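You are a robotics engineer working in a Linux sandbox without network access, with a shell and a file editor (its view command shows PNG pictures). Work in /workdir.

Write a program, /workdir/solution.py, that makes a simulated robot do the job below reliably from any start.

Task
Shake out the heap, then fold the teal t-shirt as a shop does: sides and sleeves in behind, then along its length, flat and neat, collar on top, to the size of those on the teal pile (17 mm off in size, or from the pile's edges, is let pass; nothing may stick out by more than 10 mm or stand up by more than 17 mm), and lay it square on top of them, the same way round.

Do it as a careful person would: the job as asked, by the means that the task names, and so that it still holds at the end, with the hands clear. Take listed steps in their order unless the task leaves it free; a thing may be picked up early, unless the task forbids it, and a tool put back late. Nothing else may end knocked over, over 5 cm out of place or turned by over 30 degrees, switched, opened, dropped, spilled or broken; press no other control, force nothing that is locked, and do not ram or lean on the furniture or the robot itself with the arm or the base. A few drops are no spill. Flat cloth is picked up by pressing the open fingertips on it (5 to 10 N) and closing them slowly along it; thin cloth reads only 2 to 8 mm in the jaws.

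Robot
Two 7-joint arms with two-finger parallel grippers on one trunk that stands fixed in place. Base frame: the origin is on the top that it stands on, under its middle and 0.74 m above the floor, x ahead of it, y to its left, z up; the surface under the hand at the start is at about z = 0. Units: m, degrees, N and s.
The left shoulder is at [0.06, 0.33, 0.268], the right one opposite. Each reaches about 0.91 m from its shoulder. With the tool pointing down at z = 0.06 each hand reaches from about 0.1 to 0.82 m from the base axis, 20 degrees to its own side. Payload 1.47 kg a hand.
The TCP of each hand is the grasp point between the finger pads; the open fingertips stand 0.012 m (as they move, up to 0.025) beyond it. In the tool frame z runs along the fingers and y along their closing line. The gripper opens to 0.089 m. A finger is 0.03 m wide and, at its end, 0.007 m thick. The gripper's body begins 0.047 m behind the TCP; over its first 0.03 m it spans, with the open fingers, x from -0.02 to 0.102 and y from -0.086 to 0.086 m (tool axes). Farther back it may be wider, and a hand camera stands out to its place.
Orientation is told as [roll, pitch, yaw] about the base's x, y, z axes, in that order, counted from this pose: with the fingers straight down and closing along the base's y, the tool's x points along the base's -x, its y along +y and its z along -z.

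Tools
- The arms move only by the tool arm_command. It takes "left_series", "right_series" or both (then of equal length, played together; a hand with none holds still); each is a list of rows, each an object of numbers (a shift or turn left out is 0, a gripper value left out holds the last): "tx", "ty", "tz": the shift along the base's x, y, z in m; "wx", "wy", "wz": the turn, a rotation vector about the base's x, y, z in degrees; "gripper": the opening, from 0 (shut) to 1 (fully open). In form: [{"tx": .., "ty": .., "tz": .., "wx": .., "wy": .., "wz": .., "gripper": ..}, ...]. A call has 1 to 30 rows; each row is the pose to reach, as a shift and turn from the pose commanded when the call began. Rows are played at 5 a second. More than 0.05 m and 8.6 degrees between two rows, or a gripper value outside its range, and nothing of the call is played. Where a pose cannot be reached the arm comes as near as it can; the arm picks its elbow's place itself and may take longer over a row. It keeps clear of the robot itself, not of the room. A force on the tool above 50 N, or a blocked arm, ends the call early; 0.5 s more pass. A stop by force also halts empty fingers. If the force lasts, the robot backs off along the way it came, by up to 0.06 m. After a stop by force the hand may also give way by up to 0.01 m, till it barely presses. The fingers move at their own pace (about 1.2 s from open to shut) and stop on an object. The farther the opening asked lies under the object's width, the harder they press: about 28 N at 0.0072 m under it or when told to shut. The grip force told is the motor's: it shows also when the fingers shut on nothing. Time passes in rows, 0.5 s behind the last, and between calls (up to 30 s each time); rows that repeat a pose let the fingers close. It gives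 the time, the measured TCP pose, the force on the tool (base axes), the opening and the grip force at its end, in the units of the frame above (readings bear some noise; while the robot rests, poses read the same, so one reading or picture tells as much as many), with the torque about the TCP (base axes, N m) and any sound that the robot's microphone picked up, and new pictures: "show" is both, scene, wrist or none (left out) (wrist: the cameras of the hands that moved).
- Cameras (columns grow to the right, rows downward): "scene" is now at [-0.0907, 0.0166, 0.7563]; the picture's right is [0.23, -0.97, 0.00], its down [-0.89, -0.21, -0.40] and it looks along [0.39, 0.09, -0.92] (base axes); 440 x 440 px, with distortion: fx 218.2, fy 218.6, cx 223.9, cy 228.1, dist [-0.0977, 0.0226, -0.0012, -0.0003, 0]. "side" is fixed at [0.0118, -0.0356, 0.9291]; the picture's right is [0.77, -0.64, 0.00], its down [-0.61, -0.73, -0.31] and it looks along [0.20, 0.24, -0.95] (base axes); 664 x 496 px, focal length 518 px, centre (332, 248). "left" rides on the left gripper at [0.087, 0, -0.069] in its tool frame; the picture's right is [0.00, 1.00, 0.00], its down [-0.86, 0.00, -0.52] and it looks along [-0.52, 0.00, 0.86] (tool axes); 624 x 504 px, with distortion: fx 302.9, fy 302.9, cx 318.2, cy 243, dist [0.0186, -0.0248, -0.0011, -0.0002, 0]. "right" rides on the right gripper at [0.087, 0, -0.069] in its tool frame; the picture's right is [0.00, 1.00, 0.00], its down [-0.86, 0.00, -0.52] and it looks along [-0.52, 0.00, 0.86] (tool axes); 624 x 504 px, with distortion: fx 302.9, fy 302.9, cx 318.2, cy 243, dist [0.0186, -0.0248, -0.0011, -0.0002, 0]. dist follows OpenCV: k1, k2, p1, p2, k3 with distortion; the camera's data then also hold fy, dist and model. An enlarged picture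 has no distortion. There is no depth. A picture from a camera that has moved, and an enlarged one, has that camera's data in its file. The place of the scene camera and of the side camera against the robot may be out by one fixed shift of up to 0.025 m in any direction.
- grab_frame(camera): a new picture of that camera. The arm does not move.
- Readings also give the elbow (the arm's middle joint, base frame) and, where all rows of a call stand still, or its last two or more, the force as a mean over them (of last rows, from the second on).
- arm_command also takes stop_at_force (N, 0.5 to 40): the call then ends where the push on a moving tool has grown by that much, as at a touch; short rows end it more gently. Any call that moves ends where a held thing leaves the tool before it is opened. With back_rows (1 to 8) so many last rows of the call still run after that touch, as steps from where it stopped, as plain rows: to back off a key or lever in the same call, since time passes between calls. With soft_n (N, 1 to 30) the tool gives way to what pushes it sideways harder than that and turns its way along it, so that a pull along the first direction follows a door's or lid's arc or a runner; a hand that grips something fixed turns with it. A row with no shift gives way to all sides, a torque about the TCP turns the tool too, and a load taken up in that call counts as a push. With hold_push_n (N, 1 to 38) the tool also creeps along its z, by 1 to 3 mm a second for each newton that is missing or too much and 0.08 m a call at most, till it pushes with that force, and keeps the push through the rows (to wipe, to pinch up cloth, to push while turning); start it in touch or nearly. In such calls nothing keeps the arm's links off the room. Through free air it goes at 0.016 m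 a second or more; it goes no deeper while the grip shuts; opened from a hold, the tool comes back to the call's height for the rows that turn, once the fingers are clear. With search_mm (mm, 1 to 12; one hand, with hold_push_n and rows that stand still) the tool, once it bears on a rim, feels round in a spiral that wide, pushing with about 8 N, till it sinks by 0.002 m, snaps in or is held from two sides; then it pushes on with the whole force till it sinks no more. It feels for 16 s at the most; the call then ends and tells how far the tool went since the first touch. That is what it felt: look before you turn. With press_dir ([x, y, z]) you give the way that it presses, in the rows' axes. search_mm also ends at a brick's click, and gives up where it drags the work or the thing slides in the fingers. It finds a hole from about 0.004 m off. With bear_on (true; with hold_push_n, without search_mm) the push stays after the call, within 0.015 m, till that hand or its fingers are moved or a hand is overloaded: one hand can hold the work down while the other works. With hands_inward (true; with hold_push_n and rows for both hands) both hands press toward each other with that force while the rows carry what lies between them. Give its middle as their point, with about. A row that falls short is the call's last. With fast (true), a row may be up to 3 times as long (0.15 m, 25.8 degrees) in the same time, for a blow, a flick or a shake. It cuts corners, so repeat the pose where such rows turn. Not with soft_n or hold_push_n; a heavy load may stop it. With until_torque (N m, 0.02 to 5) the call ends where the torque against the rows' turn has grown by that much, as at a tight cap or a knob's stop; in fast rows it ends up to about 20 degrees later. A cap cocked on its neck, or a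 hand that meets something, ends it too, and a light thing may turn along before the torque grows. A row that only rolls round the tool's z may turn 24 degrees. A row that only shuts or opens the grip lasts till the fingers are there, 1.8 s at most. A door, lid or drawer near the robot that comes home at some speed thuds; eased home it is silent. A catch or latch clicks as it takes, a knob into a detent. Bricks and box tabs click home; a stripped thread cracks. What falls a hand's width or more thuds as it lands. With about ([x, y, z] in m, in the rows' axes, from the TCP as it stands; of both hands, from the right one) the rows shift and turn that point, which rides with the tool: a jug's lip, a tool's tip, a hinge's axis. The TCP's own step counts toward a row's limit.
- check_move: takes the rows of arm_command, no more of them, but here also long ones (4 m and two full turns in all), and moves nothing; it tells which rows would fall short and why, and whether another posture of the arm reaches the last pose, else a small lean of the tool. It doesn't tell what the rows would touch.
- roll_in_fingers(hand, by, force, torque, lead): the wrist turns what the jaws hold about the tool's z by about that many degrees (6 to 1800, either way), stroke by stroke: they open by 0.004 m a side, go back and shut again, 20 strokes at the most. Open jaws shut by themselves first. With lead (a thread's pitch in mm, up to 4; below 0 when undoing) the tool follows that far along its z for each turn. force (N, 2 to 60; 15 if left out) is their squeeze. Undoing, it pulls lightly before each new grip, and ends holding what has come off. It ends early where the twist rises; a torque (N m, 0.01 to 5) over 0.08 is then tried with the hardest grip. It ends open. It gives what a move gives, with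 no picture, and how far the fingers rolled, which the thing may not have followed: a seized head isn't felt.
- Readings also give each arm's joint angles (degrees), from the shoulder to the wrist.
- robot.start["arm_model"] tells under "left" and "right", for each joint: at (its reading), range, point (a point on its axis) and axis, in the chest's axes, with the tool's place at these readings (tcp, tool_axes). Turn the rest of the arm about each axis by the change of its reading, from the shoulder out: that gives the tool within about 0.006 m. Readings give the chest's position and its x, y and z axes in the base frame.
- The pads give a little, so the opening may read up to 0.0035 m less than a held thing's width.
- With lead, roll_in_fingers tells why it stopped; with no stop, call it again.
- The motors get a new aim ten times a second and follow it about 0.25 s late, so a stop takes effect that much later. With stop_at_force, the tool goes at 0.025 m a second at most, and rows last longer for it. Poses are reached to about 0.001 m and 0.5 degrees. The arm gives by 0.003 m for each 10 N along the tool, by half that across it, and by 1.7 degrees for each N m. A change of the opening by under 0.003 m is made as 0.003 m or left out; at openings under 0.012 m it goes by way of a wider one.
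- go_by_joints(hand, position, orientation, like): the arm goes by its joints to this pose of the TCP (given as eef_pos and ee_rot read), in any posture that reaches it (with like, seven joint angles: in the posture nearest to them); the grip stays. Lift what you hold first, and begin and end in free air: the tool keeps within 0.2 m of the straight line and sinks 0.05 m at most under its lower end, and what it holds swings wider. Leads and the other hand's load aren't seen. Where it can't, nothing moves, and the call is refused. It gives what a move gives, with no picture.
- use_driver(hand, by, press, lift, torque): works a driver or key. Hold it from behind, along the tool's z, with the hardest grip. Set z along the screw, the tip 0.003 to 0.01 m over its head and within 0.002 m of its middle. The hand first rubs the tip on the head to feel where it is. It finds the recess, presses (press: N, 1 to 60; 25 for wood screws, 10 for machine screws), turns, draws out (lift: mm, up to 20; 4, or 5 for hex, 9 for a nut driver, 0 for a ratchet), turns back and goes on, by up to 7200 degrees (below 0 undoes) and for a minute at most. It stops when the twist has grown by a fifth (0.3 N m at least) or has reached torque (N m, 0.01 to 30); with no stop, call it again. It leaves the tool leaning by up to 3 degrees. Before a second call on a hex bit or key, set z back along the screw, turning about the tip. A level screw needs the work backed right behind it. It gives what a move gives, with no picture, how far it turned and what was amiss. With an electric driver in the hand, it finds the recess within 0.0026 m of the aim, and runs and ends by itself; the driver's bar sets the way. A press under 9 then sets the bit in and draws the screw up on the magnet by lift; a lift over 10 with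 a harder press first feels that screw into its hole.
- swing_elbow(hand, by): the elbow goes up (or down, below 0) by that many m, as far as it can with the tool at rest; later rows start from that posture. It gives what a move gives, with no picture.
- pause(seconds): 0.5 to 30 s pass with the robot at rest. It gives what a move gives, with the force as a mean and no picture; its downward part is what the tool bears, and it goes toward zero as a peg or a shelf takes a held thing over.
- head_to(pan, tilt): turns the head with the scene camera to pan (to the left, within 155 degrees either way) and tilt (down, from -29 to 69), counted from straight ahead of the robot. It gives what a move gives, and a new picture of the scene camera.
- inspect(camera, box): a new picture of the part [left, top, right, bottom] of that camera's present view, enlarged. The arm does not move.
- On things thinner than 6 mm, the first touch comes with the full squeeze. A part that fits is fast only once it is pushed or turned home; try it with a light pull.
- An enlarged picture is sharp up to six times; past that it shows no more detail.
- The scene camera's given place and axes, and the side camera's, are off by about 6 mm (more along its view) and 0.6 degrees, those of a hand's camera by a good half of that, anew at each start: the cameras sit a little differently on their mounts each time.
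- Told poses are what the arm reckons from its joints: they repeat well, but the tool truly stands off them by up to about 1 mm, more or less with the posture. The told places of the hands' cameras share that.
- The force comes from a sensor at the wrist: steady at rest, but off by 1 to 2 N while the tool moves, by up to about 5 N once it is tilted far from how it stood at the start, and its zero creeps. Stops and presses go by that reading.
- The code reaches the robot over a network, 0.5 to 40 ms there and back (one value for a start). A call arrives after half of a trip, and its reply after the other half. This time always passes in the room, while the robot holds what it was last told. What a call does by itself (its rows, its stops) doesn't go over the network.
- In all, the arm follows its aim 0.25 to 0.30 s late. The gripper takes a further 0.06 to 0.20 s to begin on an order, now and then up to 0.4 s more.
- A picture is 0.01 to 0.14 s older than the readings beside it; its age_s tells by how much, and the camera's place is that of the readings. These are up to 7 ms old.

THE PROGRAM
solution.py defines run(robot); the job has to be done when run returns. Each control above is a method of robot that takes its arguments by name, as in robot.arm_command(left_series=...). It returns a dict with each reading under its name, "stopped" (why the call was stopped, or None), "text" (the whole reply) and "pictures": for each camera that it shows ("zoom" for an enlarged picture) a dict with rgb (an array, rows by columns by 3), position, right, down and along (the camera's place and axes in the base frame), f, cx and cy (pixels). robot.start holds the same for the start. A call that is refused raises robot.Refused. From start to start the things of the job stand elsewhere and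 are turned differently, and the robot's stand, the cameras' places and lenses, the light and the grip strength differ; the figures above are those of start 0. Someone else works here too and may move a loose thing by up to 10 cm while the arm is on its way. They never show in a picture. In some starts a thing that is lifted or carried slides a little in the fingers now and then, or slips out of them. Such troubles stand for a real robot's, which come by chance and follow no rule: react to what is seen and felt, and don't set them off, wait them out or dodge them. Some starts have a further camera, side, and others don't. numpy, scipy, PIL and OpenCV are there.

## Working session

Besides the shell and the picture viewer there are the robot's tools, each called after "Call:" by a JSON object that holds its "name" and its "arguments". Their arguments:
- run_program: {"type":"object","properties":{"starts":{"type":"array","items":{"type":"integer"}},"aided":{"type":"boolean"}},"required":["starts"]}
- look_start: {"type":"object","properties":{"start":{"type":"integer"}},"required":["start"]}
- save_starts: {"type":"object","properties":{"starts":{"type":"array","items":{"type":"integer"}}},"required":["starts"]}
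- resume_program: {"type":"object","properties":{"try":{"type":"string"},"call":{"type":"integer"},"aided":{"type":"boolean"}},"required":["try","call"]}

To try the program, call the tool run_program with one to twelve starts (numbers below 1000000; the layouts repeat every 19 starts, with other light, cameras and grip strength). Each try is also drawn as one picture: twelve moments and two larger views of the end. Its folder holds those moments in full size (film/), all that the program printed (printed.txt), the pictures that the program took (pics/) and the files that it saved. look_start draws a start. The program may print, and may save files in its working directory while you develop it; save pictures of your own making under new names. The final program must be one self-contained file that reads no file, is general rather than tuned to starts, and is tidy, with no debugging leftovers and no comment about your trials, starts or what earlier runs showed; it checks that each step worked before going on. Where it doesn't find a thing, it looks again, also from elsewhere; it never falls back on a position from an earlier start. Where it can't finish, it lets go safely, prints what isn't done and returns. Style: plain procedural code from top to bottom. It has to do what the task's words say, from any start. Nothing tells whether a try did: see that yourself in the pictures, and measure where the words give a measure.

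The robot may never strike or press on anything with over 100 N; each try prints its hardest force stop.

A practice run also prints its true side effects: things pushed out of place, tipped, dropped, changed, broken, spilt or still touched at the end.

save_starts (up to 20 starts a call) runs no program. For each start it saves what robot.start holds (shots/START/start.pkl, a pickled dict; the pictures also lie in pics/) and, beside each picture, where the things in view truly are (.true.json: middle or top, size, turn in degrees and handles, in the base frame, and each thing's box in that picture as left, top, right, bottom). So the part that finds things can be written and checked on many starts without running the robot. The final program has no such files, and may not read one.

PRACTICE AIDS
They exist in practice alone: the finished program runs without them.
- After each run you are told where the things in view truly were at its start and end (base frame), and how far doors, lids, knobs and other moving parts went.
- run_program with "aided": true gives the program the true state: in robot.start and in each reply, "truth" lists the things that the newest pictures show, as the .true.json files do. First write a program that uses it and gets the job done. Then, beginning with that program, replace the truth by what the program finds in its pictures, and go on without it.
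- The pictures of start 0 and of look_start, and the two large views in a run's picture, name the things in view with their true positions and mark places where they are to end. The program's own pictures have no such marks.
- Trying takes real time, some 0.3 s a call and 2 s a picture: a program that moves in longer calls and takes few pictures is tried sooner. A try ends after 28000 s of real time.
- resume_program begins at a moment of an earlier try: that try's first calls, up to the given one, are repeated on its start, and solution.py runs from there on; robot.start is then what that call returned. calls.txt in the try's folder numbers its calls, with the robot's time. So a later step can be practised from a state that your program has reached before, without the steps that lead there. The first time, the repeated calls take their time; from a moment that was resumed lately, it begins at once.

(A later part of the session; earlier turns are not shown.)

View /tmp/a.png

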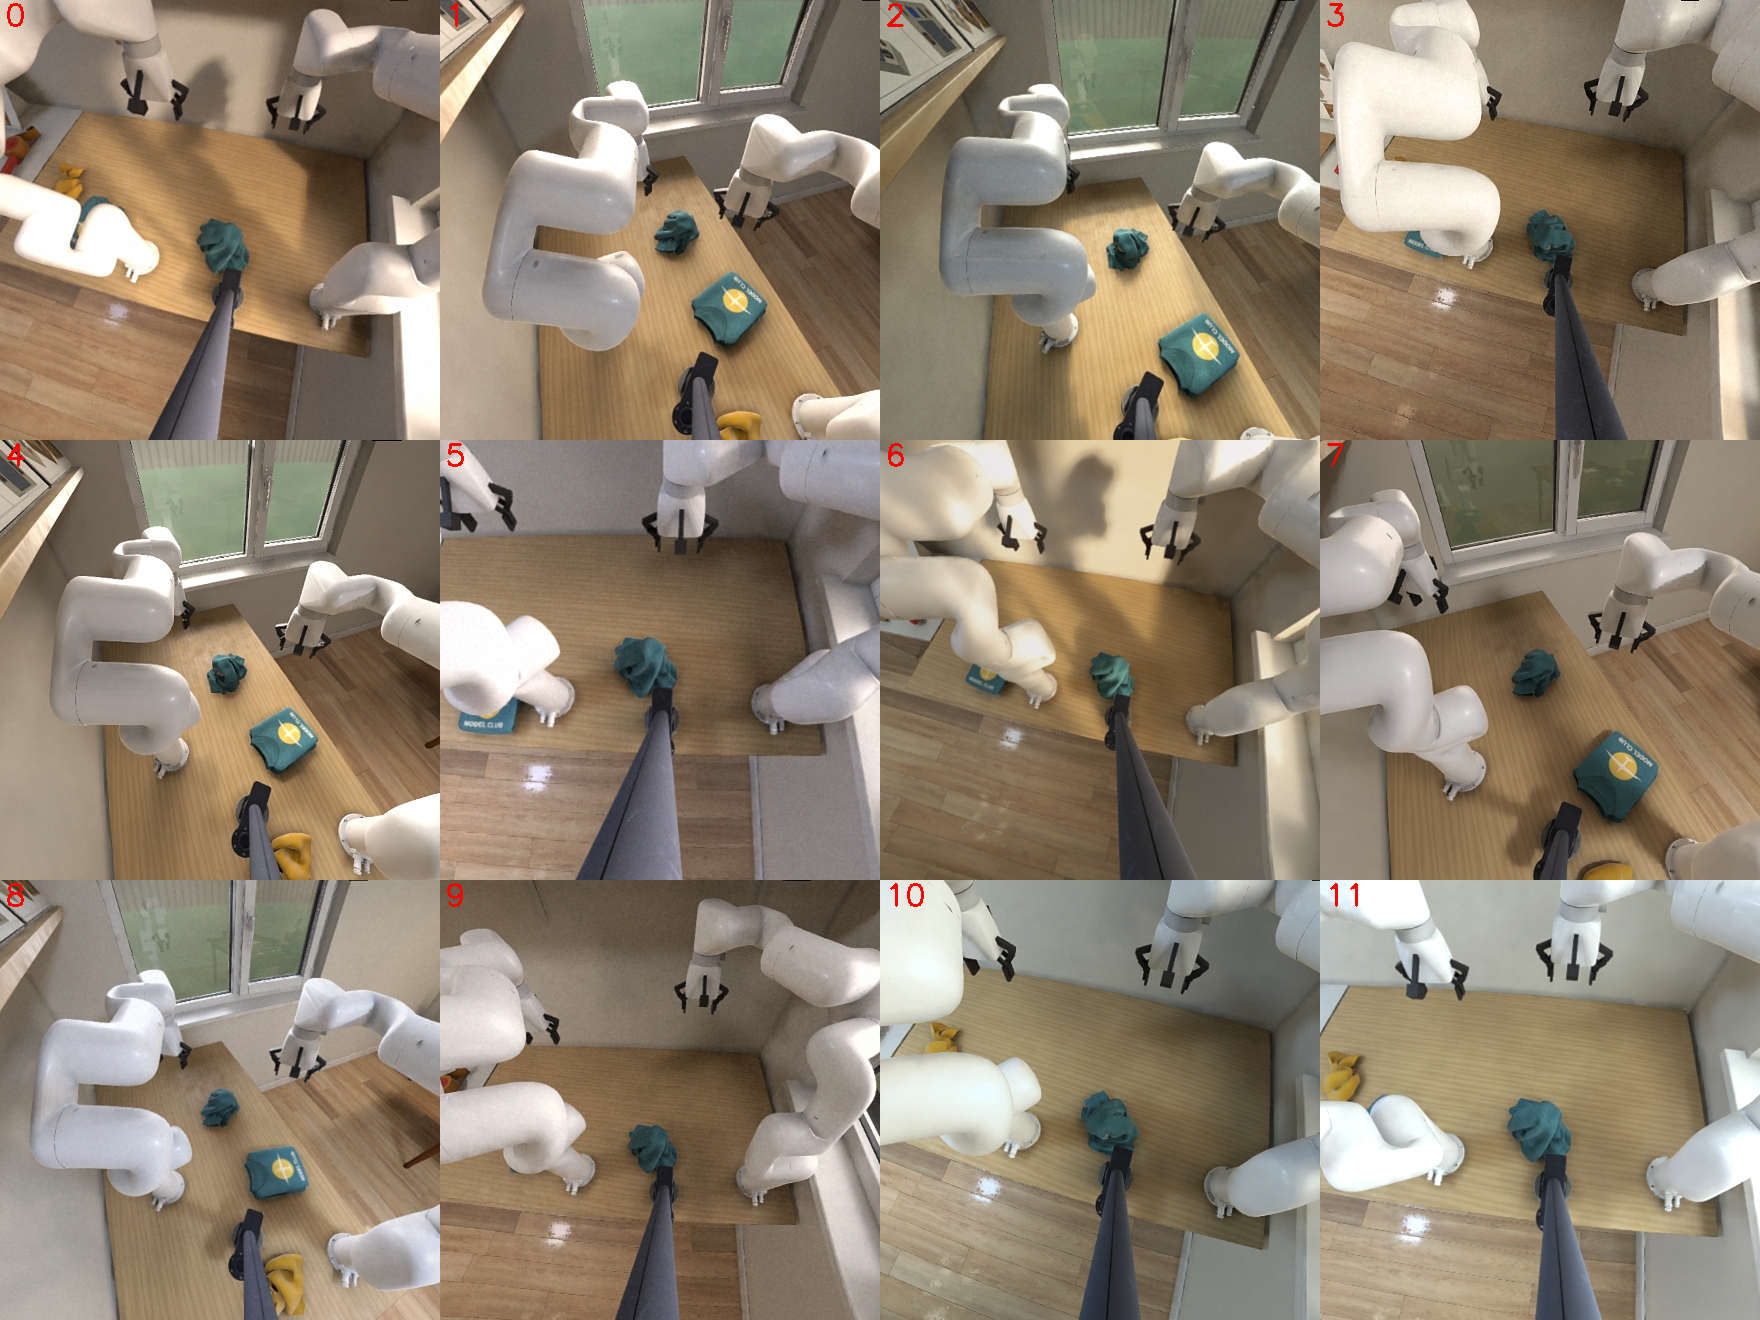

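View /tmp/b.png

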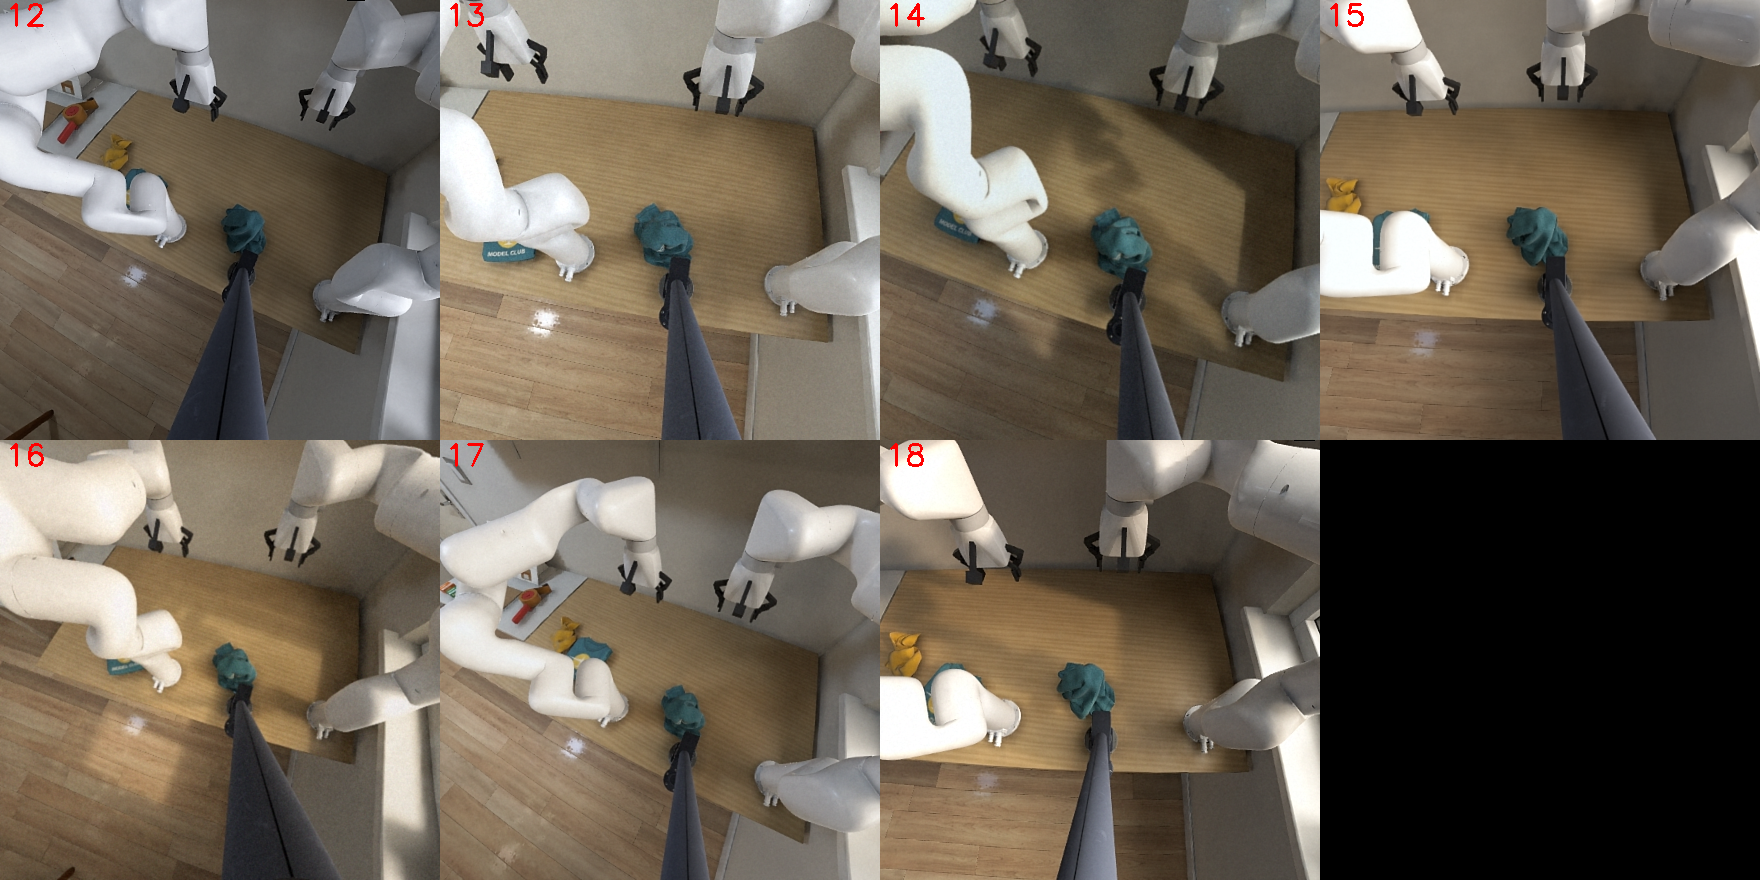

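View /tmp/c0.png

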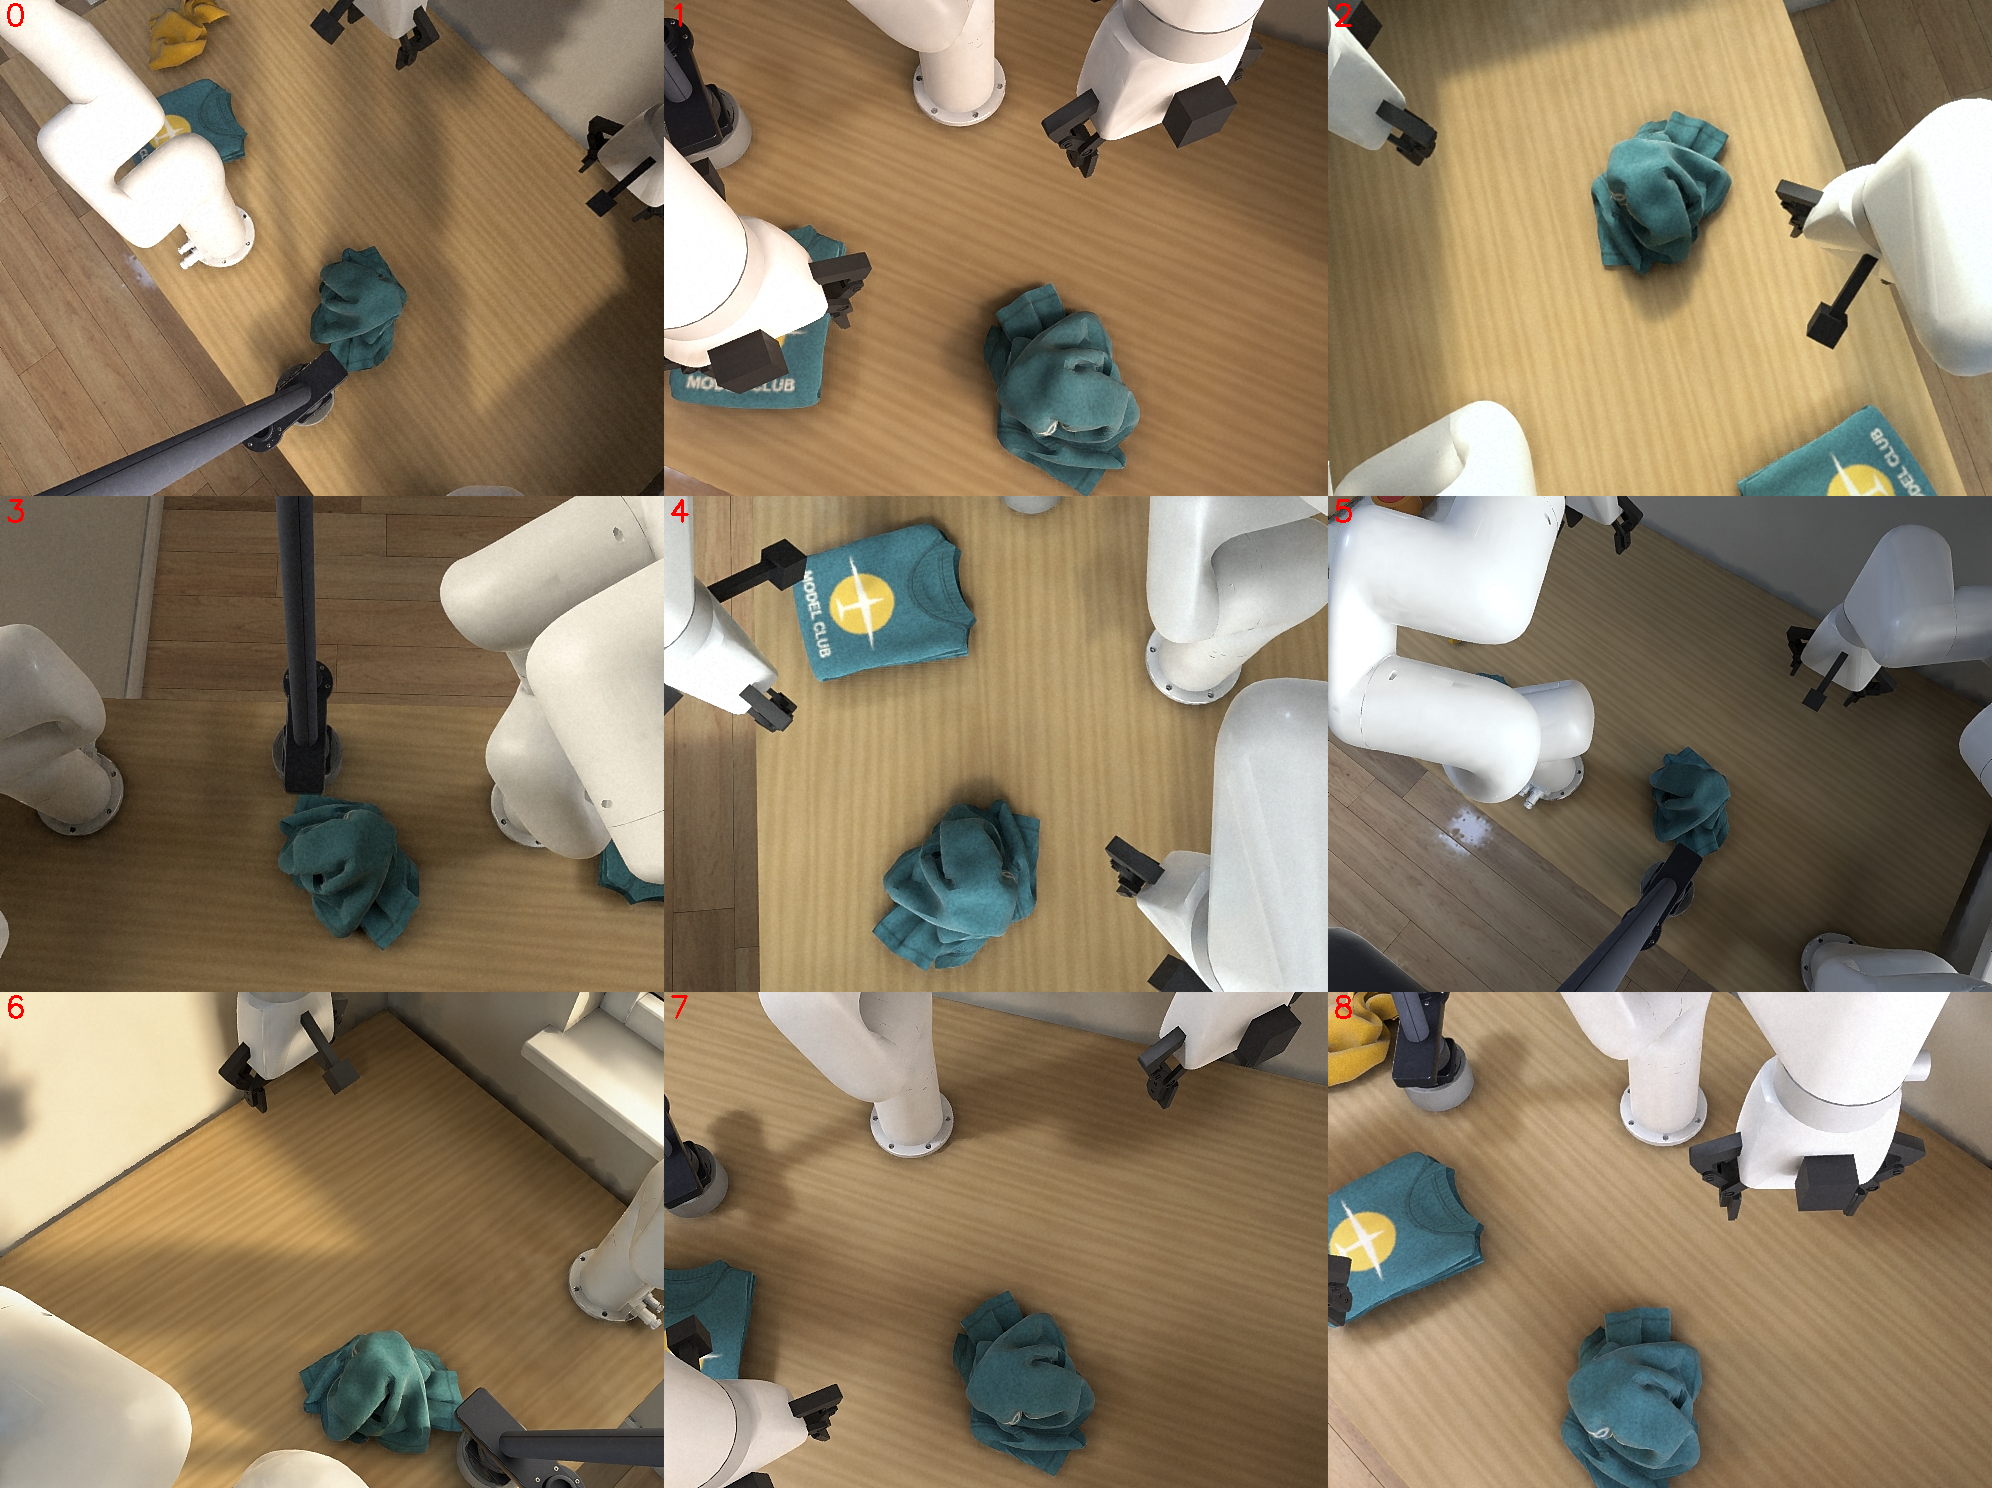

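```bash
mkdir -p /workdir/dev; cd /workdir/dev; cat > geo.py <<'E'
import numpy as np, cv2
def project(p, P):
    P=np.asarray(P,float); d=P-np.asarray(p['position'])
    z=d@np.asarray(p['along']); zz=np.maximum(z,1e-3); x=d@np.asarray(p['right'])/zz; y=d@np.asarray(p['down'])/zz
    r2=x*x+y*y
    if p.get('dist') is not None:
        k1,k2,p1,p2,k3=p['dist']; s=1+k1*r2+k2*r2*r2+k3*r2**3
        x,y=x*s+2*p1*x*y+p2*(r2+2*x*x), y*s+p1*(r2+2*y*y)+2*p2*x*y
    u=p['f']*x+p['cx']; v=p.get('fy',p['f'])*y+p['cy']
    bad=(z<0.01)|(r2>3.2)
    return np.where(bad,-1e4,u),np.where(bad,-1e4,v)
def top(p,x0,x1,y0,y1,res,z=0.0,grid=True):
    xs=np.arange(x1,x0,-res); ys=np.arange(y1,y0,-res)
    X,Y=np.meshgrid(xs,ys,indexing='ij')
    u,v=project(p,np.stack([X,Y,0*X+z],-1))
    im=cv2.remap(p['rgb'],u.astype('f4'),v.astype('f4'),cv2.INTER_LINEAR)[...,::-1].copy()
    if grid:
        o=im.copy()
        for x in np.arange(np.ceil(x0*10),x1*10)/10:
            r=int(round((x1-x)/res)); cv2.line(o,(0,r),(im.shape[1],r),(255,255,255),1); cv2.putText(im,'%.1f'%x,(0,r-2),0,.4,(0,0,255),1);cv2.putText(o,'%.1f'%x,(0,r-2),0,.4,(0,0,255),1)
        for y in np.arange(np.ceil(y0*10),y1*10)/10:
            c=int(round((y1-y)/res)); cv2.line(o,(c,0),(c,im.shape[0]),(255,255,255),1); cv2.putText(im,'%.1f'%y,(c+2,10),0,.4,(0,0,255),1);cv2.putText(o,'%.1f'%y,(c+2,10),0,.4,(0,0,255),1)
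        im=cv2.addWeighted(im,.75,o,.25,0)
    return im
E
python3 -c "
from geo import *
import pickle
ims=[]
for i in [12,15,2,7]:
    s=pickle.load(open(f'../shots/{i}/start.pkl','rb'))
    ims.append(top(s['pictures']['scene'],-.4,1.1,-.7,1.1,.0025))
cv2.imwrite('/tmp/a.png',np.vstack([np.hstack(ims[:2]),np.hstack(ims[2:])]))
"
```

```text
(no output)
```

View /tmp/a.png

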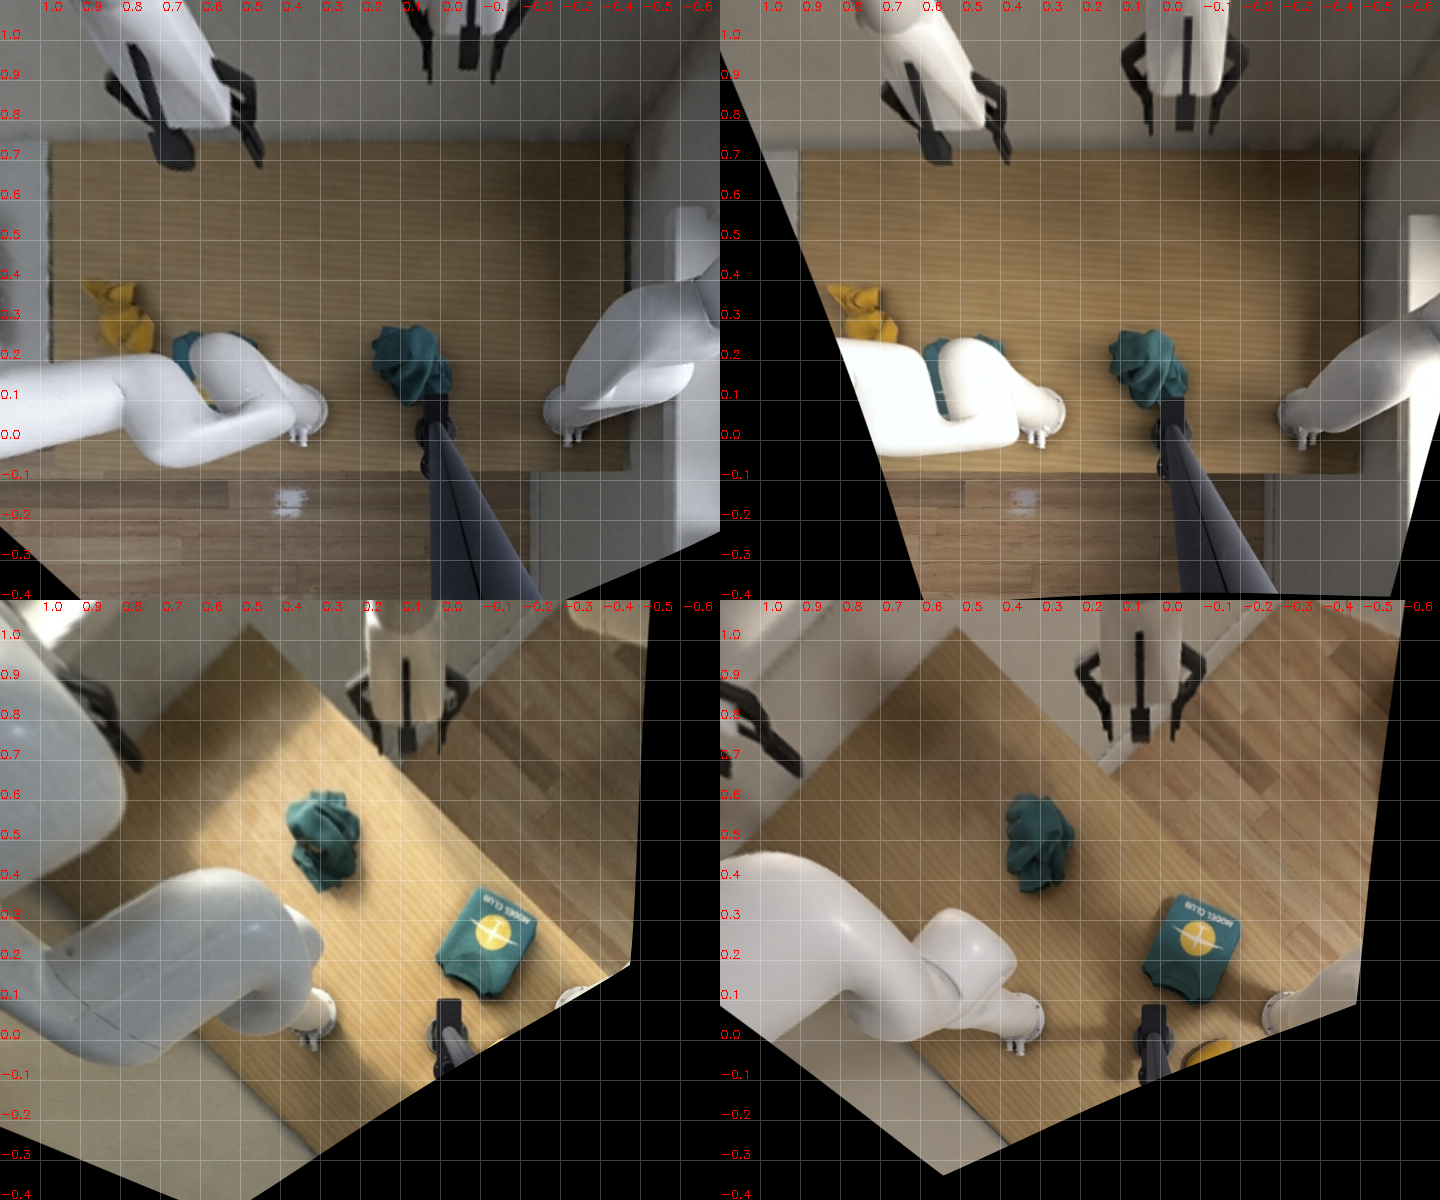

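Call:
{"name": "look_start", "arguments": {"start": 4}}

```text
time: 0.0
left_eef_pos: [0.3771, 0.4429, 0.3401]
left_ee_rot: [-0.1, -0.1, 0.1]
left_wrist_force: [0.0, 0.0, 0.0]
left_ft_torque: [0.0, 0.0, 0.0]
left_finger_gap: 0.0887
left_grasp_force: 0.1
left_joint angles: [-54.4, -31.5, 25.7, 124.3, 13.3, 84.8, 146.7]
left_elbow: [0.013, 0.225, 0.5431]
right_eef_pos: [0.4618, 0.0316, 0.2903]
right_ee_rot: [0.0, 0.0, 0.0]
right_wrist_force: [0.0, 0.0, 0.0]
right_ft_torque: [0.0, 0.0, 0.0]
right_finger_gap: 0.0887
right_grasp_force: 0.0
right_joint angles: [34.5, 12.3, 8.6, 91.6, -1.9, 76.3, -136.8]
right_elbow: [0.1491, -0.259, 0.5431]
chest position: [-0.0, -0.0001, 0.268]
chest axes: [[1.0, 0.0002, 0.0], [-0.0002, 1.0, 0.0], [0.0, 0.0, 1.0]]
head pan, tilt: [24.1, 50.7]
pictures: runs/002_start4/pics/000_scene.png, runs/002_start4/pics/000_right.png, runs/002_start4/pics/000_left.png, runs/002_start4/pics/000_side.png
```

```bash
cd /workdir; which gcc g++ cc clang tcc; python3 --version; python3 -c "import numba" ; cat > dev/lib0.py <<'E'
import numpy as np, cv2, json, pickle, time
from scipy.spatial.transform import Rotation as Rot
R0=np.diag([-1.,1,-1])
S={}
def note(r):
    S['last']=r
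    return r
def pose(h):
    r=S['last']
    return np.array(r[h+'_eef_pos']), Rot.from_euler('xyz',r[h+'_ee_rot'],degrees=True).as_matrix()@R0
def rpy(a,b,c): return Rot.from_euler('xyz',[a,b,c],degrees=True).as_matrix()@R0
def down(yaw): return rpy(0,0,yaw)
def move(robot,goals,speed=0.04,turn=7.5,n=None,**kw):
    "goals: hand -> (pos,R,grip)"
    st={h:pose(h) for h in goals}
    N=1
    for h,(p,R,g) in goals.items():
        p=st[h][0] if p is None else np.array(p); R=st[h][1] if R is None else R
        N=max(N,np.linalg.norm(p-st[h][0])/speed,np.degrees(Rot.from_matrix(R@st[h][1].T).magnitude())/turn)
    N=int(np.ceil(N)) if n is None else n
    k=0
    while k<N:
        m=min(30,N-k); a={}
        for h,(p,R,g) in goals.items():
            p=st[h][0] if p is None else np.array(p); R=st[h][1] if R is None else R
            d=(p-st[h][0])/N; w=Rot.from_matrix(R@st[h][1].T).as_rotvec(degrees=True)/N
            rows=[]
            for i in range(1,m+1):
                row=dict(tx=d[0]*i,ty=d[1]*i,tz=d[2]*i,wx=w[0]*i,wy=w[1]*i,wz=w[2]*i)
                if g is not None: row['gripper']=g
                rows.append({a_:float(b) for a_,b in row.items()})
            a[h+'_series']=rows
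        r=note(robot.arm_command(**a,**kw)); k+=m
        if r['stopped']: print('stopped',r['stopped']); break
    return r
def tell(tag):
    r=S['last']
    print(tag,'t',r['time'],'real %.0f'%(time.time()-S['t0']),*[f"| {h[0]} {r[h+'_eef_pos']} {r[h+'_ee_rot']} F{r[h+'_wrist_force']} gap {r[h+'_finger_gap']} gf {r[h+'_grasp_force']}" for h in ('left','right')])
def snap(robot,cam,box=None):
    r=robot.grab_frame(camera=cam) if box is None else robot.inspect(camera=cam,box=box)
    for t in r.get('truth',[]) or []:
        if t['name']=='teal t-shirt': print('   ',t)
    return r
def grip(robot,h,g,n=1):
    return note(robot.arm_command(**{h+'_series':[{'gripper':g}]*n}))
E
cat dev/lib0.py > solution.py; cat >> solution.py <<'E'
def run(robot):
    note(robot.start); S['t0']=time.time()
    print(robot.start.get('truth'))
    move(robot,{'left':([0.4,0.5,0.35],down(0),1),'right':([0.2,0.08,0.25],down(90),1)}); tell('over')
    snap(robot,'right')
    move(robot,{'right':([0.2,0.08,0.06],down(90),1)}); tell('down')
    grip(robot,'right',0); tell('grip')
    print(S['last']['text'])
    move(robot,{'right':([0.25,0.08,0.3],down(90),0)}); tell('up')
    move(robot,{'right':([0.4,0.05,0.6],down(90),0)}); tell('up')
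    note(robot.head_to(pan=0,tilt=45))
    snap(robot,'scene',[110,110,330,330])
    snap(robot,'side')
    move(robot,{'left':([0.4,0.4,0.3],rpy(0,0,-90)@Rot.from_euler('y',-40,degrees=True).as_matrix(),1)}); tell('look')
    snap(robot,'left')
    tell('end')
E
```

```text
Python 3.13.15which: no gcc in (/usr/local/sbin:/usr/local/bin:/usr/sbin:/usr/bin:/sbin:/bin)
which: no g++ in (/usr/local/sbin:/usr/local/bin:/usr/sbin:/usr/bin:/sbin:/bin)
which: no cc in (/usr/local/sbin:/usr/local/bin:/usr/sbin:/usr/bin:/sbin:/bin)
which: no clang in (/usr/local/sbin:/usr/local/bin:/usr/sbin:/usr/bin:/sbin:/bin)
which: no tcc in (/usr/local/sbin:/usr/local/bin:/usr/sbin:/usr/bin:/sbin:/bin)
Traceback (most recent call last):
  File "<string>", line 1, in <module>
    import numba
ModuleNotFoundError: No module named 'numba'
```

Call:
{"name": "run_program", "arguments": {"starts": [0], "aided": true}}

```text
start 0: the program ran to its end; ended at 15 s after 11 calls; force stops 0; side effects: tee is still touched; picture: runs/003_start0/film.png
truly, at the start (base frame, m): teal t-shirt middle [0.169, 0.057, 0.032], its own corners (two of the hem, then the upper outer ends) [[0.165, 0.136, 0.001], [0.174, 0.064, 0.001], [0.071, 0.008, 0.001], [0.246, 0.112, 0.001]], the middle of its top edge [0.147, -0.027, 0.005], 20% lying open
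truly, at the end (base frame, m): teal t-shirt middle [0.299, 0.056, 0.318], its own corners (two of the hem, then the upper outer ends) [[0.275, 0.091, 0.211], [0.33, 0.068, 0.278], [0.264, 0.002, 0.221], [0.311, 0.127, 0.197]], the middle of its top edge [0.308, 0.0, 0.254], 13% lying open; folded teal t-shirt middle [0.129, 0.545, 0.031], turned -105.0 degrees; folded teal t-shirt middle [0.139, 0.545, 0.01], turned -108.0 degrees
5, -0.05]
left_ft_torque: [0.02, -0.04, 0.0]
left_finger_gap: 0.0888
left_grasp_force: 0.1
left_joint angles: [72.7, -63.6, -51.9, 111.0, -49.1, 110.8, -159.0]
left_elbow: [0.026, 0.5789, 0.427]
right_eef_pos: [0.1998, 0.0795, 0.0597]
right_ee_rot: [0.2, -0.4, 89.7]
right_wrist_force: [-0.2, -0.4, 0.6]
right_mean force: [-0.08, -0.12, 0.4]
right_ft_torque: [0.02, 0.01, 0.0]
right_finger_gap: 0.0063
right_grasp_force: 22.7
right_joint angles: [174.0, -45.9, -100.4, 131.9, -58.6, 55.5, -157.9]
right_elbow: [0.2809, -0.3019, 0.4649]
right joints allow a turn about the tool's z of: [330.0, -20.0]
chest position: [-0.0002, 0.0001, 0.2679]
chest axes: [[1.0, 0.0, 0.0], [0.0, 1.0, 0.0], [0.0, 0.0, 1.0]]
head pan, tilt: [13.4, 66.4]
up t 9.9 real 35 | l [0.4003, 0.4999, 0.3502] [0.1, -0.1, 0.2] F[-0.2, 0.0, -0.1] gap 0.0888 gf 0.1 | r [0.2504, 0.0803, 0.3006] [0.0, 0.0, 89.9] F[0.2, -0.4, -0.8] gap 0.0063 gf 22.2
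up t 11.3 real 44 | l [0.4003, 0.4999, 0.3503] [0.1, -0.1, 0.2] F[-0.2, 0.0, -0.1] gap 0.0888 gf 0.0 | r [0.3077, 0.0679, 0.4145] [-0.1, 0.0, 90.0] F[0.1, 0.0, -0.5] gap 0.0063 gf 22.2
    {'name': 'teal t-shirt', 'centre': [0.299, 0.056, 0.318], 'corners': [[0.238, 0.021, 0.258], [0.315, -0.032, 0.293], [0.375, 0.079, 0.24], [0.276, 0.172, 0.276]], 'top_z': 0.439, 'own_corners': [[0.274, 0.092, 0.211], [0.33, 0.068, 0.278], [0.263, 0.003, 0.221], [0.314, 0.132, 0.198]], 'lies_open': 0.13, 'neck': [0.307, 0.0, 0.254]}
    {'name': 'teal t-shirt', 'centre': [0.299, 0.056, 0.318], 'corners': [[0.238, 0.02, 0.258], [0.315, -0.032, 0.293], [0.375, 0.079, 0.24], [0.276, 0.172, 0.276]], 'top_z': 0.439, 'own_corners': [[0.274, 0.092, 0.211], [0.33, 0.068, 0.278], [0.263, 0.003, 0.221], [0.314, 0.132, 0.198]], 'lies_open': 0.13, 'neck': [0.308, 0.0, 0.254]}
look t 14.7 real 67 | l [0.4003, 0.4415, 0.3225] [-9.1, -23.2, -48.5] F[1.1, -0.3, 0.1] gap 0.0888 gf 0.1 | r [0.3076, 0.0681, 0.4145] [-0.2, 0.1, 90.0] F[0.0, -0.1, -0.6] gap 0.0063 gf 22.5
    {'name': 'teal t-shirt', 'centre': [0.299, 0.056, 0.318], 'corners': [[0.239, 0.02, 0.258], [0.315, -0.032, 0.294], [0.376, 0.079, 0.24], [0.273, 0.168, 0.275]], 'top_z': 0.439, 'own_corners': [[0.275, 0.091, 0.211], [0.33, 0.068, 0.278], [0.264, 0.002, 0.221], [0.311, 0.127, 0.197]], 'lies_open': 0.13, 'neck': [0.308, 0.0, 0.254]}
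end t 14.7 real 68 | l [0.4003, 0.4415, 0.3225] [-9.1, -23.2, -48.5] F[1.1, -0.3, 0.1] gap 0.0888 gf 0.1 | r [0.3076, 0.0681, 0.4145] [-0.2, 0.1, 90.0] F[0.0, -0.1, -0.6] gap 0.0063 gf 22.5
```

```bash
cd /workdir; ls -R runs/003_start0; cat runs/003_start0/calls.txt; head -c 2500 runs/003_start0/printed.txt
```

```text
runs/003_start0:
calls.txt
film
film.png
pics
printed.txt
solution.py

runs/003_start0/film:
00_0s.png
01_0s.png
02_5s.png
03_5s.png
04_5s.png
05_11s.png
06_11s.png
07_13s.png
08_13s.png
09_13s.png
10_15s.png
11_15s.png

runs/003_start0/pics:
000_left.json
000_left.png
000_right.json
000_right.png
000_scene.json
000_scene.png
000_side.json
000_side.png
002_right.json
002_right.png
009_scene.json
009_scene.png
010_zoom.json
010_zoom.png
011_side.json
011_side.png
013_left.json
013_left.png
1 3.5 s arm_command
2 3.5 s grab_frame
3 5.2 s arm_command
4 7.8 s arm_command
5 9.9 s arm_command
6 11.3 s arm_command
7 12.5 s head_to
8 12.6 s inspect
9 12.6 s grab_frame
10 14.7 s arm_command
11 14.8 s grab_frame
[{'name': 'teal t-shirt', 'centre': [0.169, 0.057, 0.032], 'corners': [[0.052, 0.009, 0.008], [0.125, -0.041, 0.002], [0.269, 0.128, 0.004], [0.22, 0.158, 0.004]], 'top_z': 0.111, 'own_corners': [[0.165, 0.136, 0.001], [0.174, 0.064, 0.001], [0.071, 0.008, 0.001], [0.246, 0.112, 0.001]], 'lies_open': 0.2, 'neck': [0.147, -0.027, 0.005]}]
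over t 3.5 real 2 | l [0.4003, 0.5, 0.3503] [-0.1, -0.1, 0.2] F[-0.2, 0.0, -0.1] gap 0.0888 gf 0.1 | r [0.2001, 0.0801, 0.25] [-0.1, 0.3, 90.2] F[0.0, 0.0, -0.1] gap 0.0888 gf 0.0
    {'name': 'teal t-shirt', 'centre': [0.169, 0.057, 0.032], 'corners': [[0.052, 0.009, 0.008], [0.125, -0.041, 0.002], [0.269, 0.128, 0.004], [0.22, 0.158, 0.004]], 'top_z': 0.111, 'own_corners': [[0.165, 0.136, 0.001], [0.174, 0.064, 0.001], [0.071, 0.008, 0.001], [0.246, 0.112, 0.001]], 'lies_open': 0.2, 'neck': [0.147, -0.027, 0.005]}
down t 5.2 real 7 | l [0.4002, 0.4999, 0.3502] [0.1, -0.2, 0.2] F[-0.4, 0.2, -0.1] gap 0.0888 gf 0.0 | r [0.1999, 0.0795, 0.0599] [0.2, -0.2, 89.8] F[-0.3, 0.0, 0.4] gap 0.0888 gf 0.1
grip t 7.8 real 22 | l [0.4003, 0.4999, 0.3502] [0.1, -0.1, 0.2] F[-0.2, -0.1, -0.2] gap 0.0888 gf 0.1 | r [0.1998, 0.0795, 0.0597] [0.2, -0.4, 89.7] F[-0.2, -0.4, 0.6] gap 0.0063 gf 22.7
time: 7.8
left_eef_pos: [0.4003, 0.4999, 0.3502]
left_ee_rot: [0.1, -0.1, 0.2]
left_wrist_force: [-0.2, -0.1, -0.2]
left_mean force: [-0.25, -0.05, -0.05]
left_ft_torque: [0.02, -0.04, 0.0]
left_finger_gap: 0.0888
left_grasp_force: 0.1
left_joint angles: [72.7, -63.6, -51.9, 111.0, -49.1, 110.8, -159.0]
left_elbow: [0.026, 0.5789, 0.427]
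right_eef_pos: [0.1998, 0.0795, 0.0597]
right_ee_rot: [0.2, -0.4, 89.7]
right_wrist_force: [-0.2, -0.4, 0.6]
right_mean force: [-0.08, -0.12, 0.4]
right_ft_torque: [0.02, 0.01, 0.0]
right_finger_gap: 0.0063
right_grasp_force: 22.7
right_joint angles: [174.0, -45.9, -100.4, 131.9, -58.6, 55.5, -157.9]
right_elbow: [0.2809, -0.3019, 0.4649]
right joints allow a turn about the tool's z of: [330.0, -20.0]
chest position: [-0.0002, 0.0001, 0.2679]
chest axes: [[1.0, 0.0, 0.0], [0.0, 1.0, 0.0], [0.0, 0.0, 1.0]]
head pan, tilt: [13.4, 66.4]
up t 9.9 real 35 | l [0.4003, 0.4999, 0.3502] [0.1, -0.1, 0.2] F[-0.2, 0.0, -0.1] gap 0.0888 gf 0.1 | r [0.2504, 0.0803, 0.3006] [0.0, 0.0, 89.9] F[0.2, -0.4, -0.8] gap 0.0063 gf 22.2
up t 11.3 real 44 | l [0.4003, 0.4999, 0.3503] [0.1, -0.1, 0.2] F[-0.2, 0.0, -0.1] gap 0.0888 gf 0.0 | r [0.3077, 0.0679, 0.4145] [-0.1, 0.0, 90.0] F[0.1, 0.0, -0.5] gap 0.0063 gf 22.2
    {'name': 'tea
```

View /workdir/runs/003_start0/film.png

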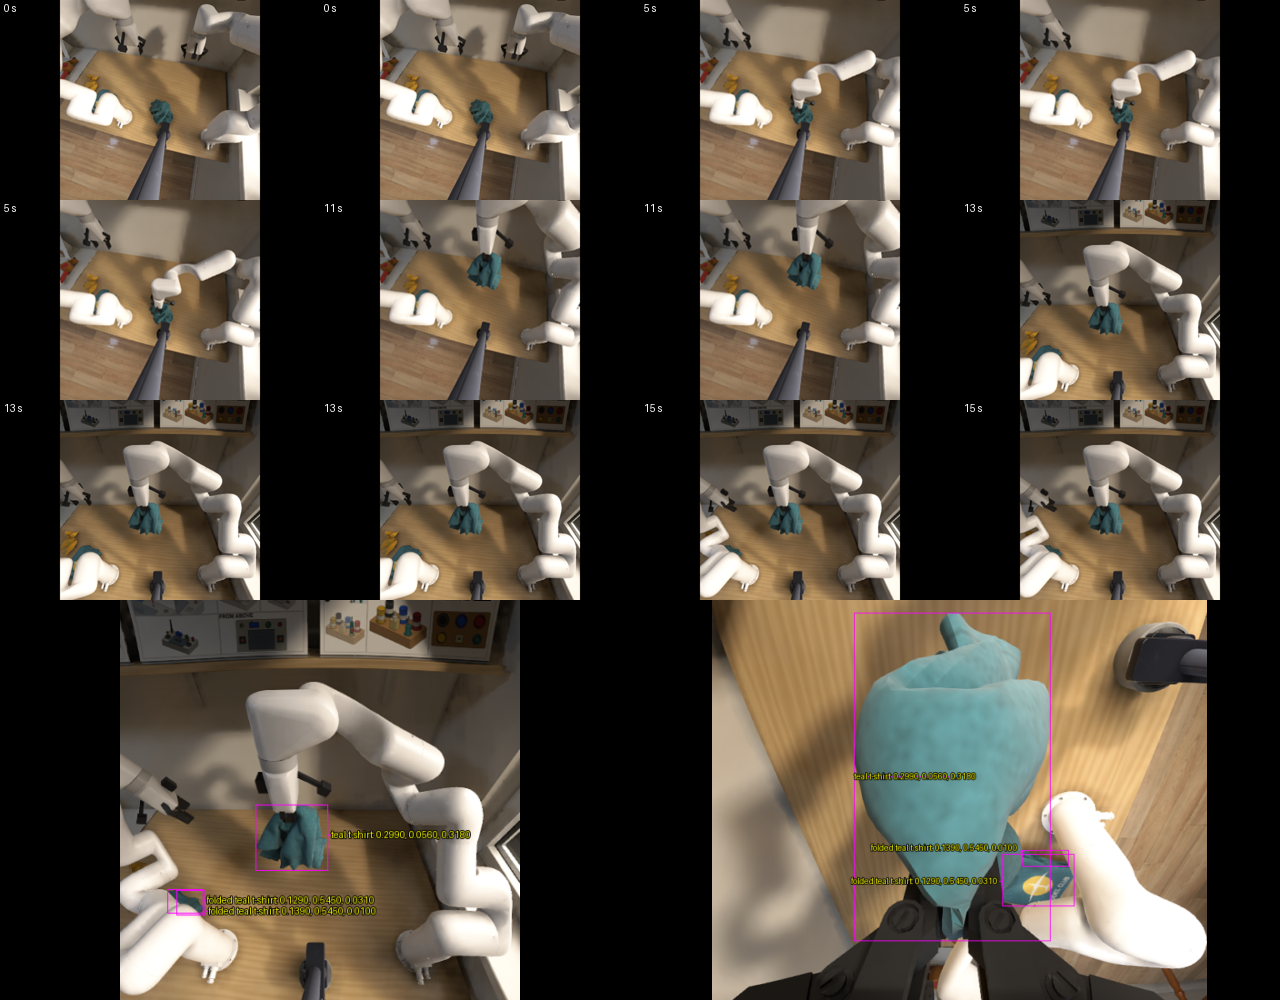

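```bash
cd /workdir; cat runs/003_start0/pics/010_zoom.json; python3 -c "
import cv2,numpy as np
a=[cv2.imread('runs/003_start0/pics/'+n) for n in ['010_zoom.png','002_right.png','009_scene.png']]
print([x.shape for x in a])
cv2.imwrite('/tmp/a.png',np.hstack([cv2.resize(x,(int(x.shape[1]*600/x.shape[0]),600)) for x in a]))"; sed -n 3,200p runs/003_start0/printed.txt | grep -v '^ ' | tail -5 | cut -c1-100
```

```text
{"position": [-0.0568, -0.0, 0.7894], "right": [0.0, -1.0, 0.0], "down": [-0.7062, 0.0, -0.708], "along": [0.708, 0.0, -0.7062], "f": 414.8, "cx": 227.9, "cy": 236.2, "age_s": 0.027}[(440, 440, 3), (504, 624, 3), (440, 440, 3)]
head pan, tilt: [13.4, 66.4]
up t 9.9 real 35 | l [0.4003, 0.4999, 0.3502] [0.1, -0.1, 0.2] F[-0.2, 0.0, -0.1] gap 0.0888 gf 0.1 
up t 11.3 real 44 | l [0.4003, 0.4999, 0.3503] [0.1, -0.1, 0.2] F[-0.2, 0.0, -0.1] gap 0.0888 gf 0.0
look t 14.7 real 67 | l [0.4003, 0.4415, 0.3225] [-9.1, -23.2, -48.5] F[1.1, -0.3, 0.1] gap 0.0888 g
end t 14.7 real 68 | l [0.4003, 0.4415, 0.3225] [-9.1, -23.2, -48.5] F[1.1, -0.3, 0.1] gap 0.0888 gf
```

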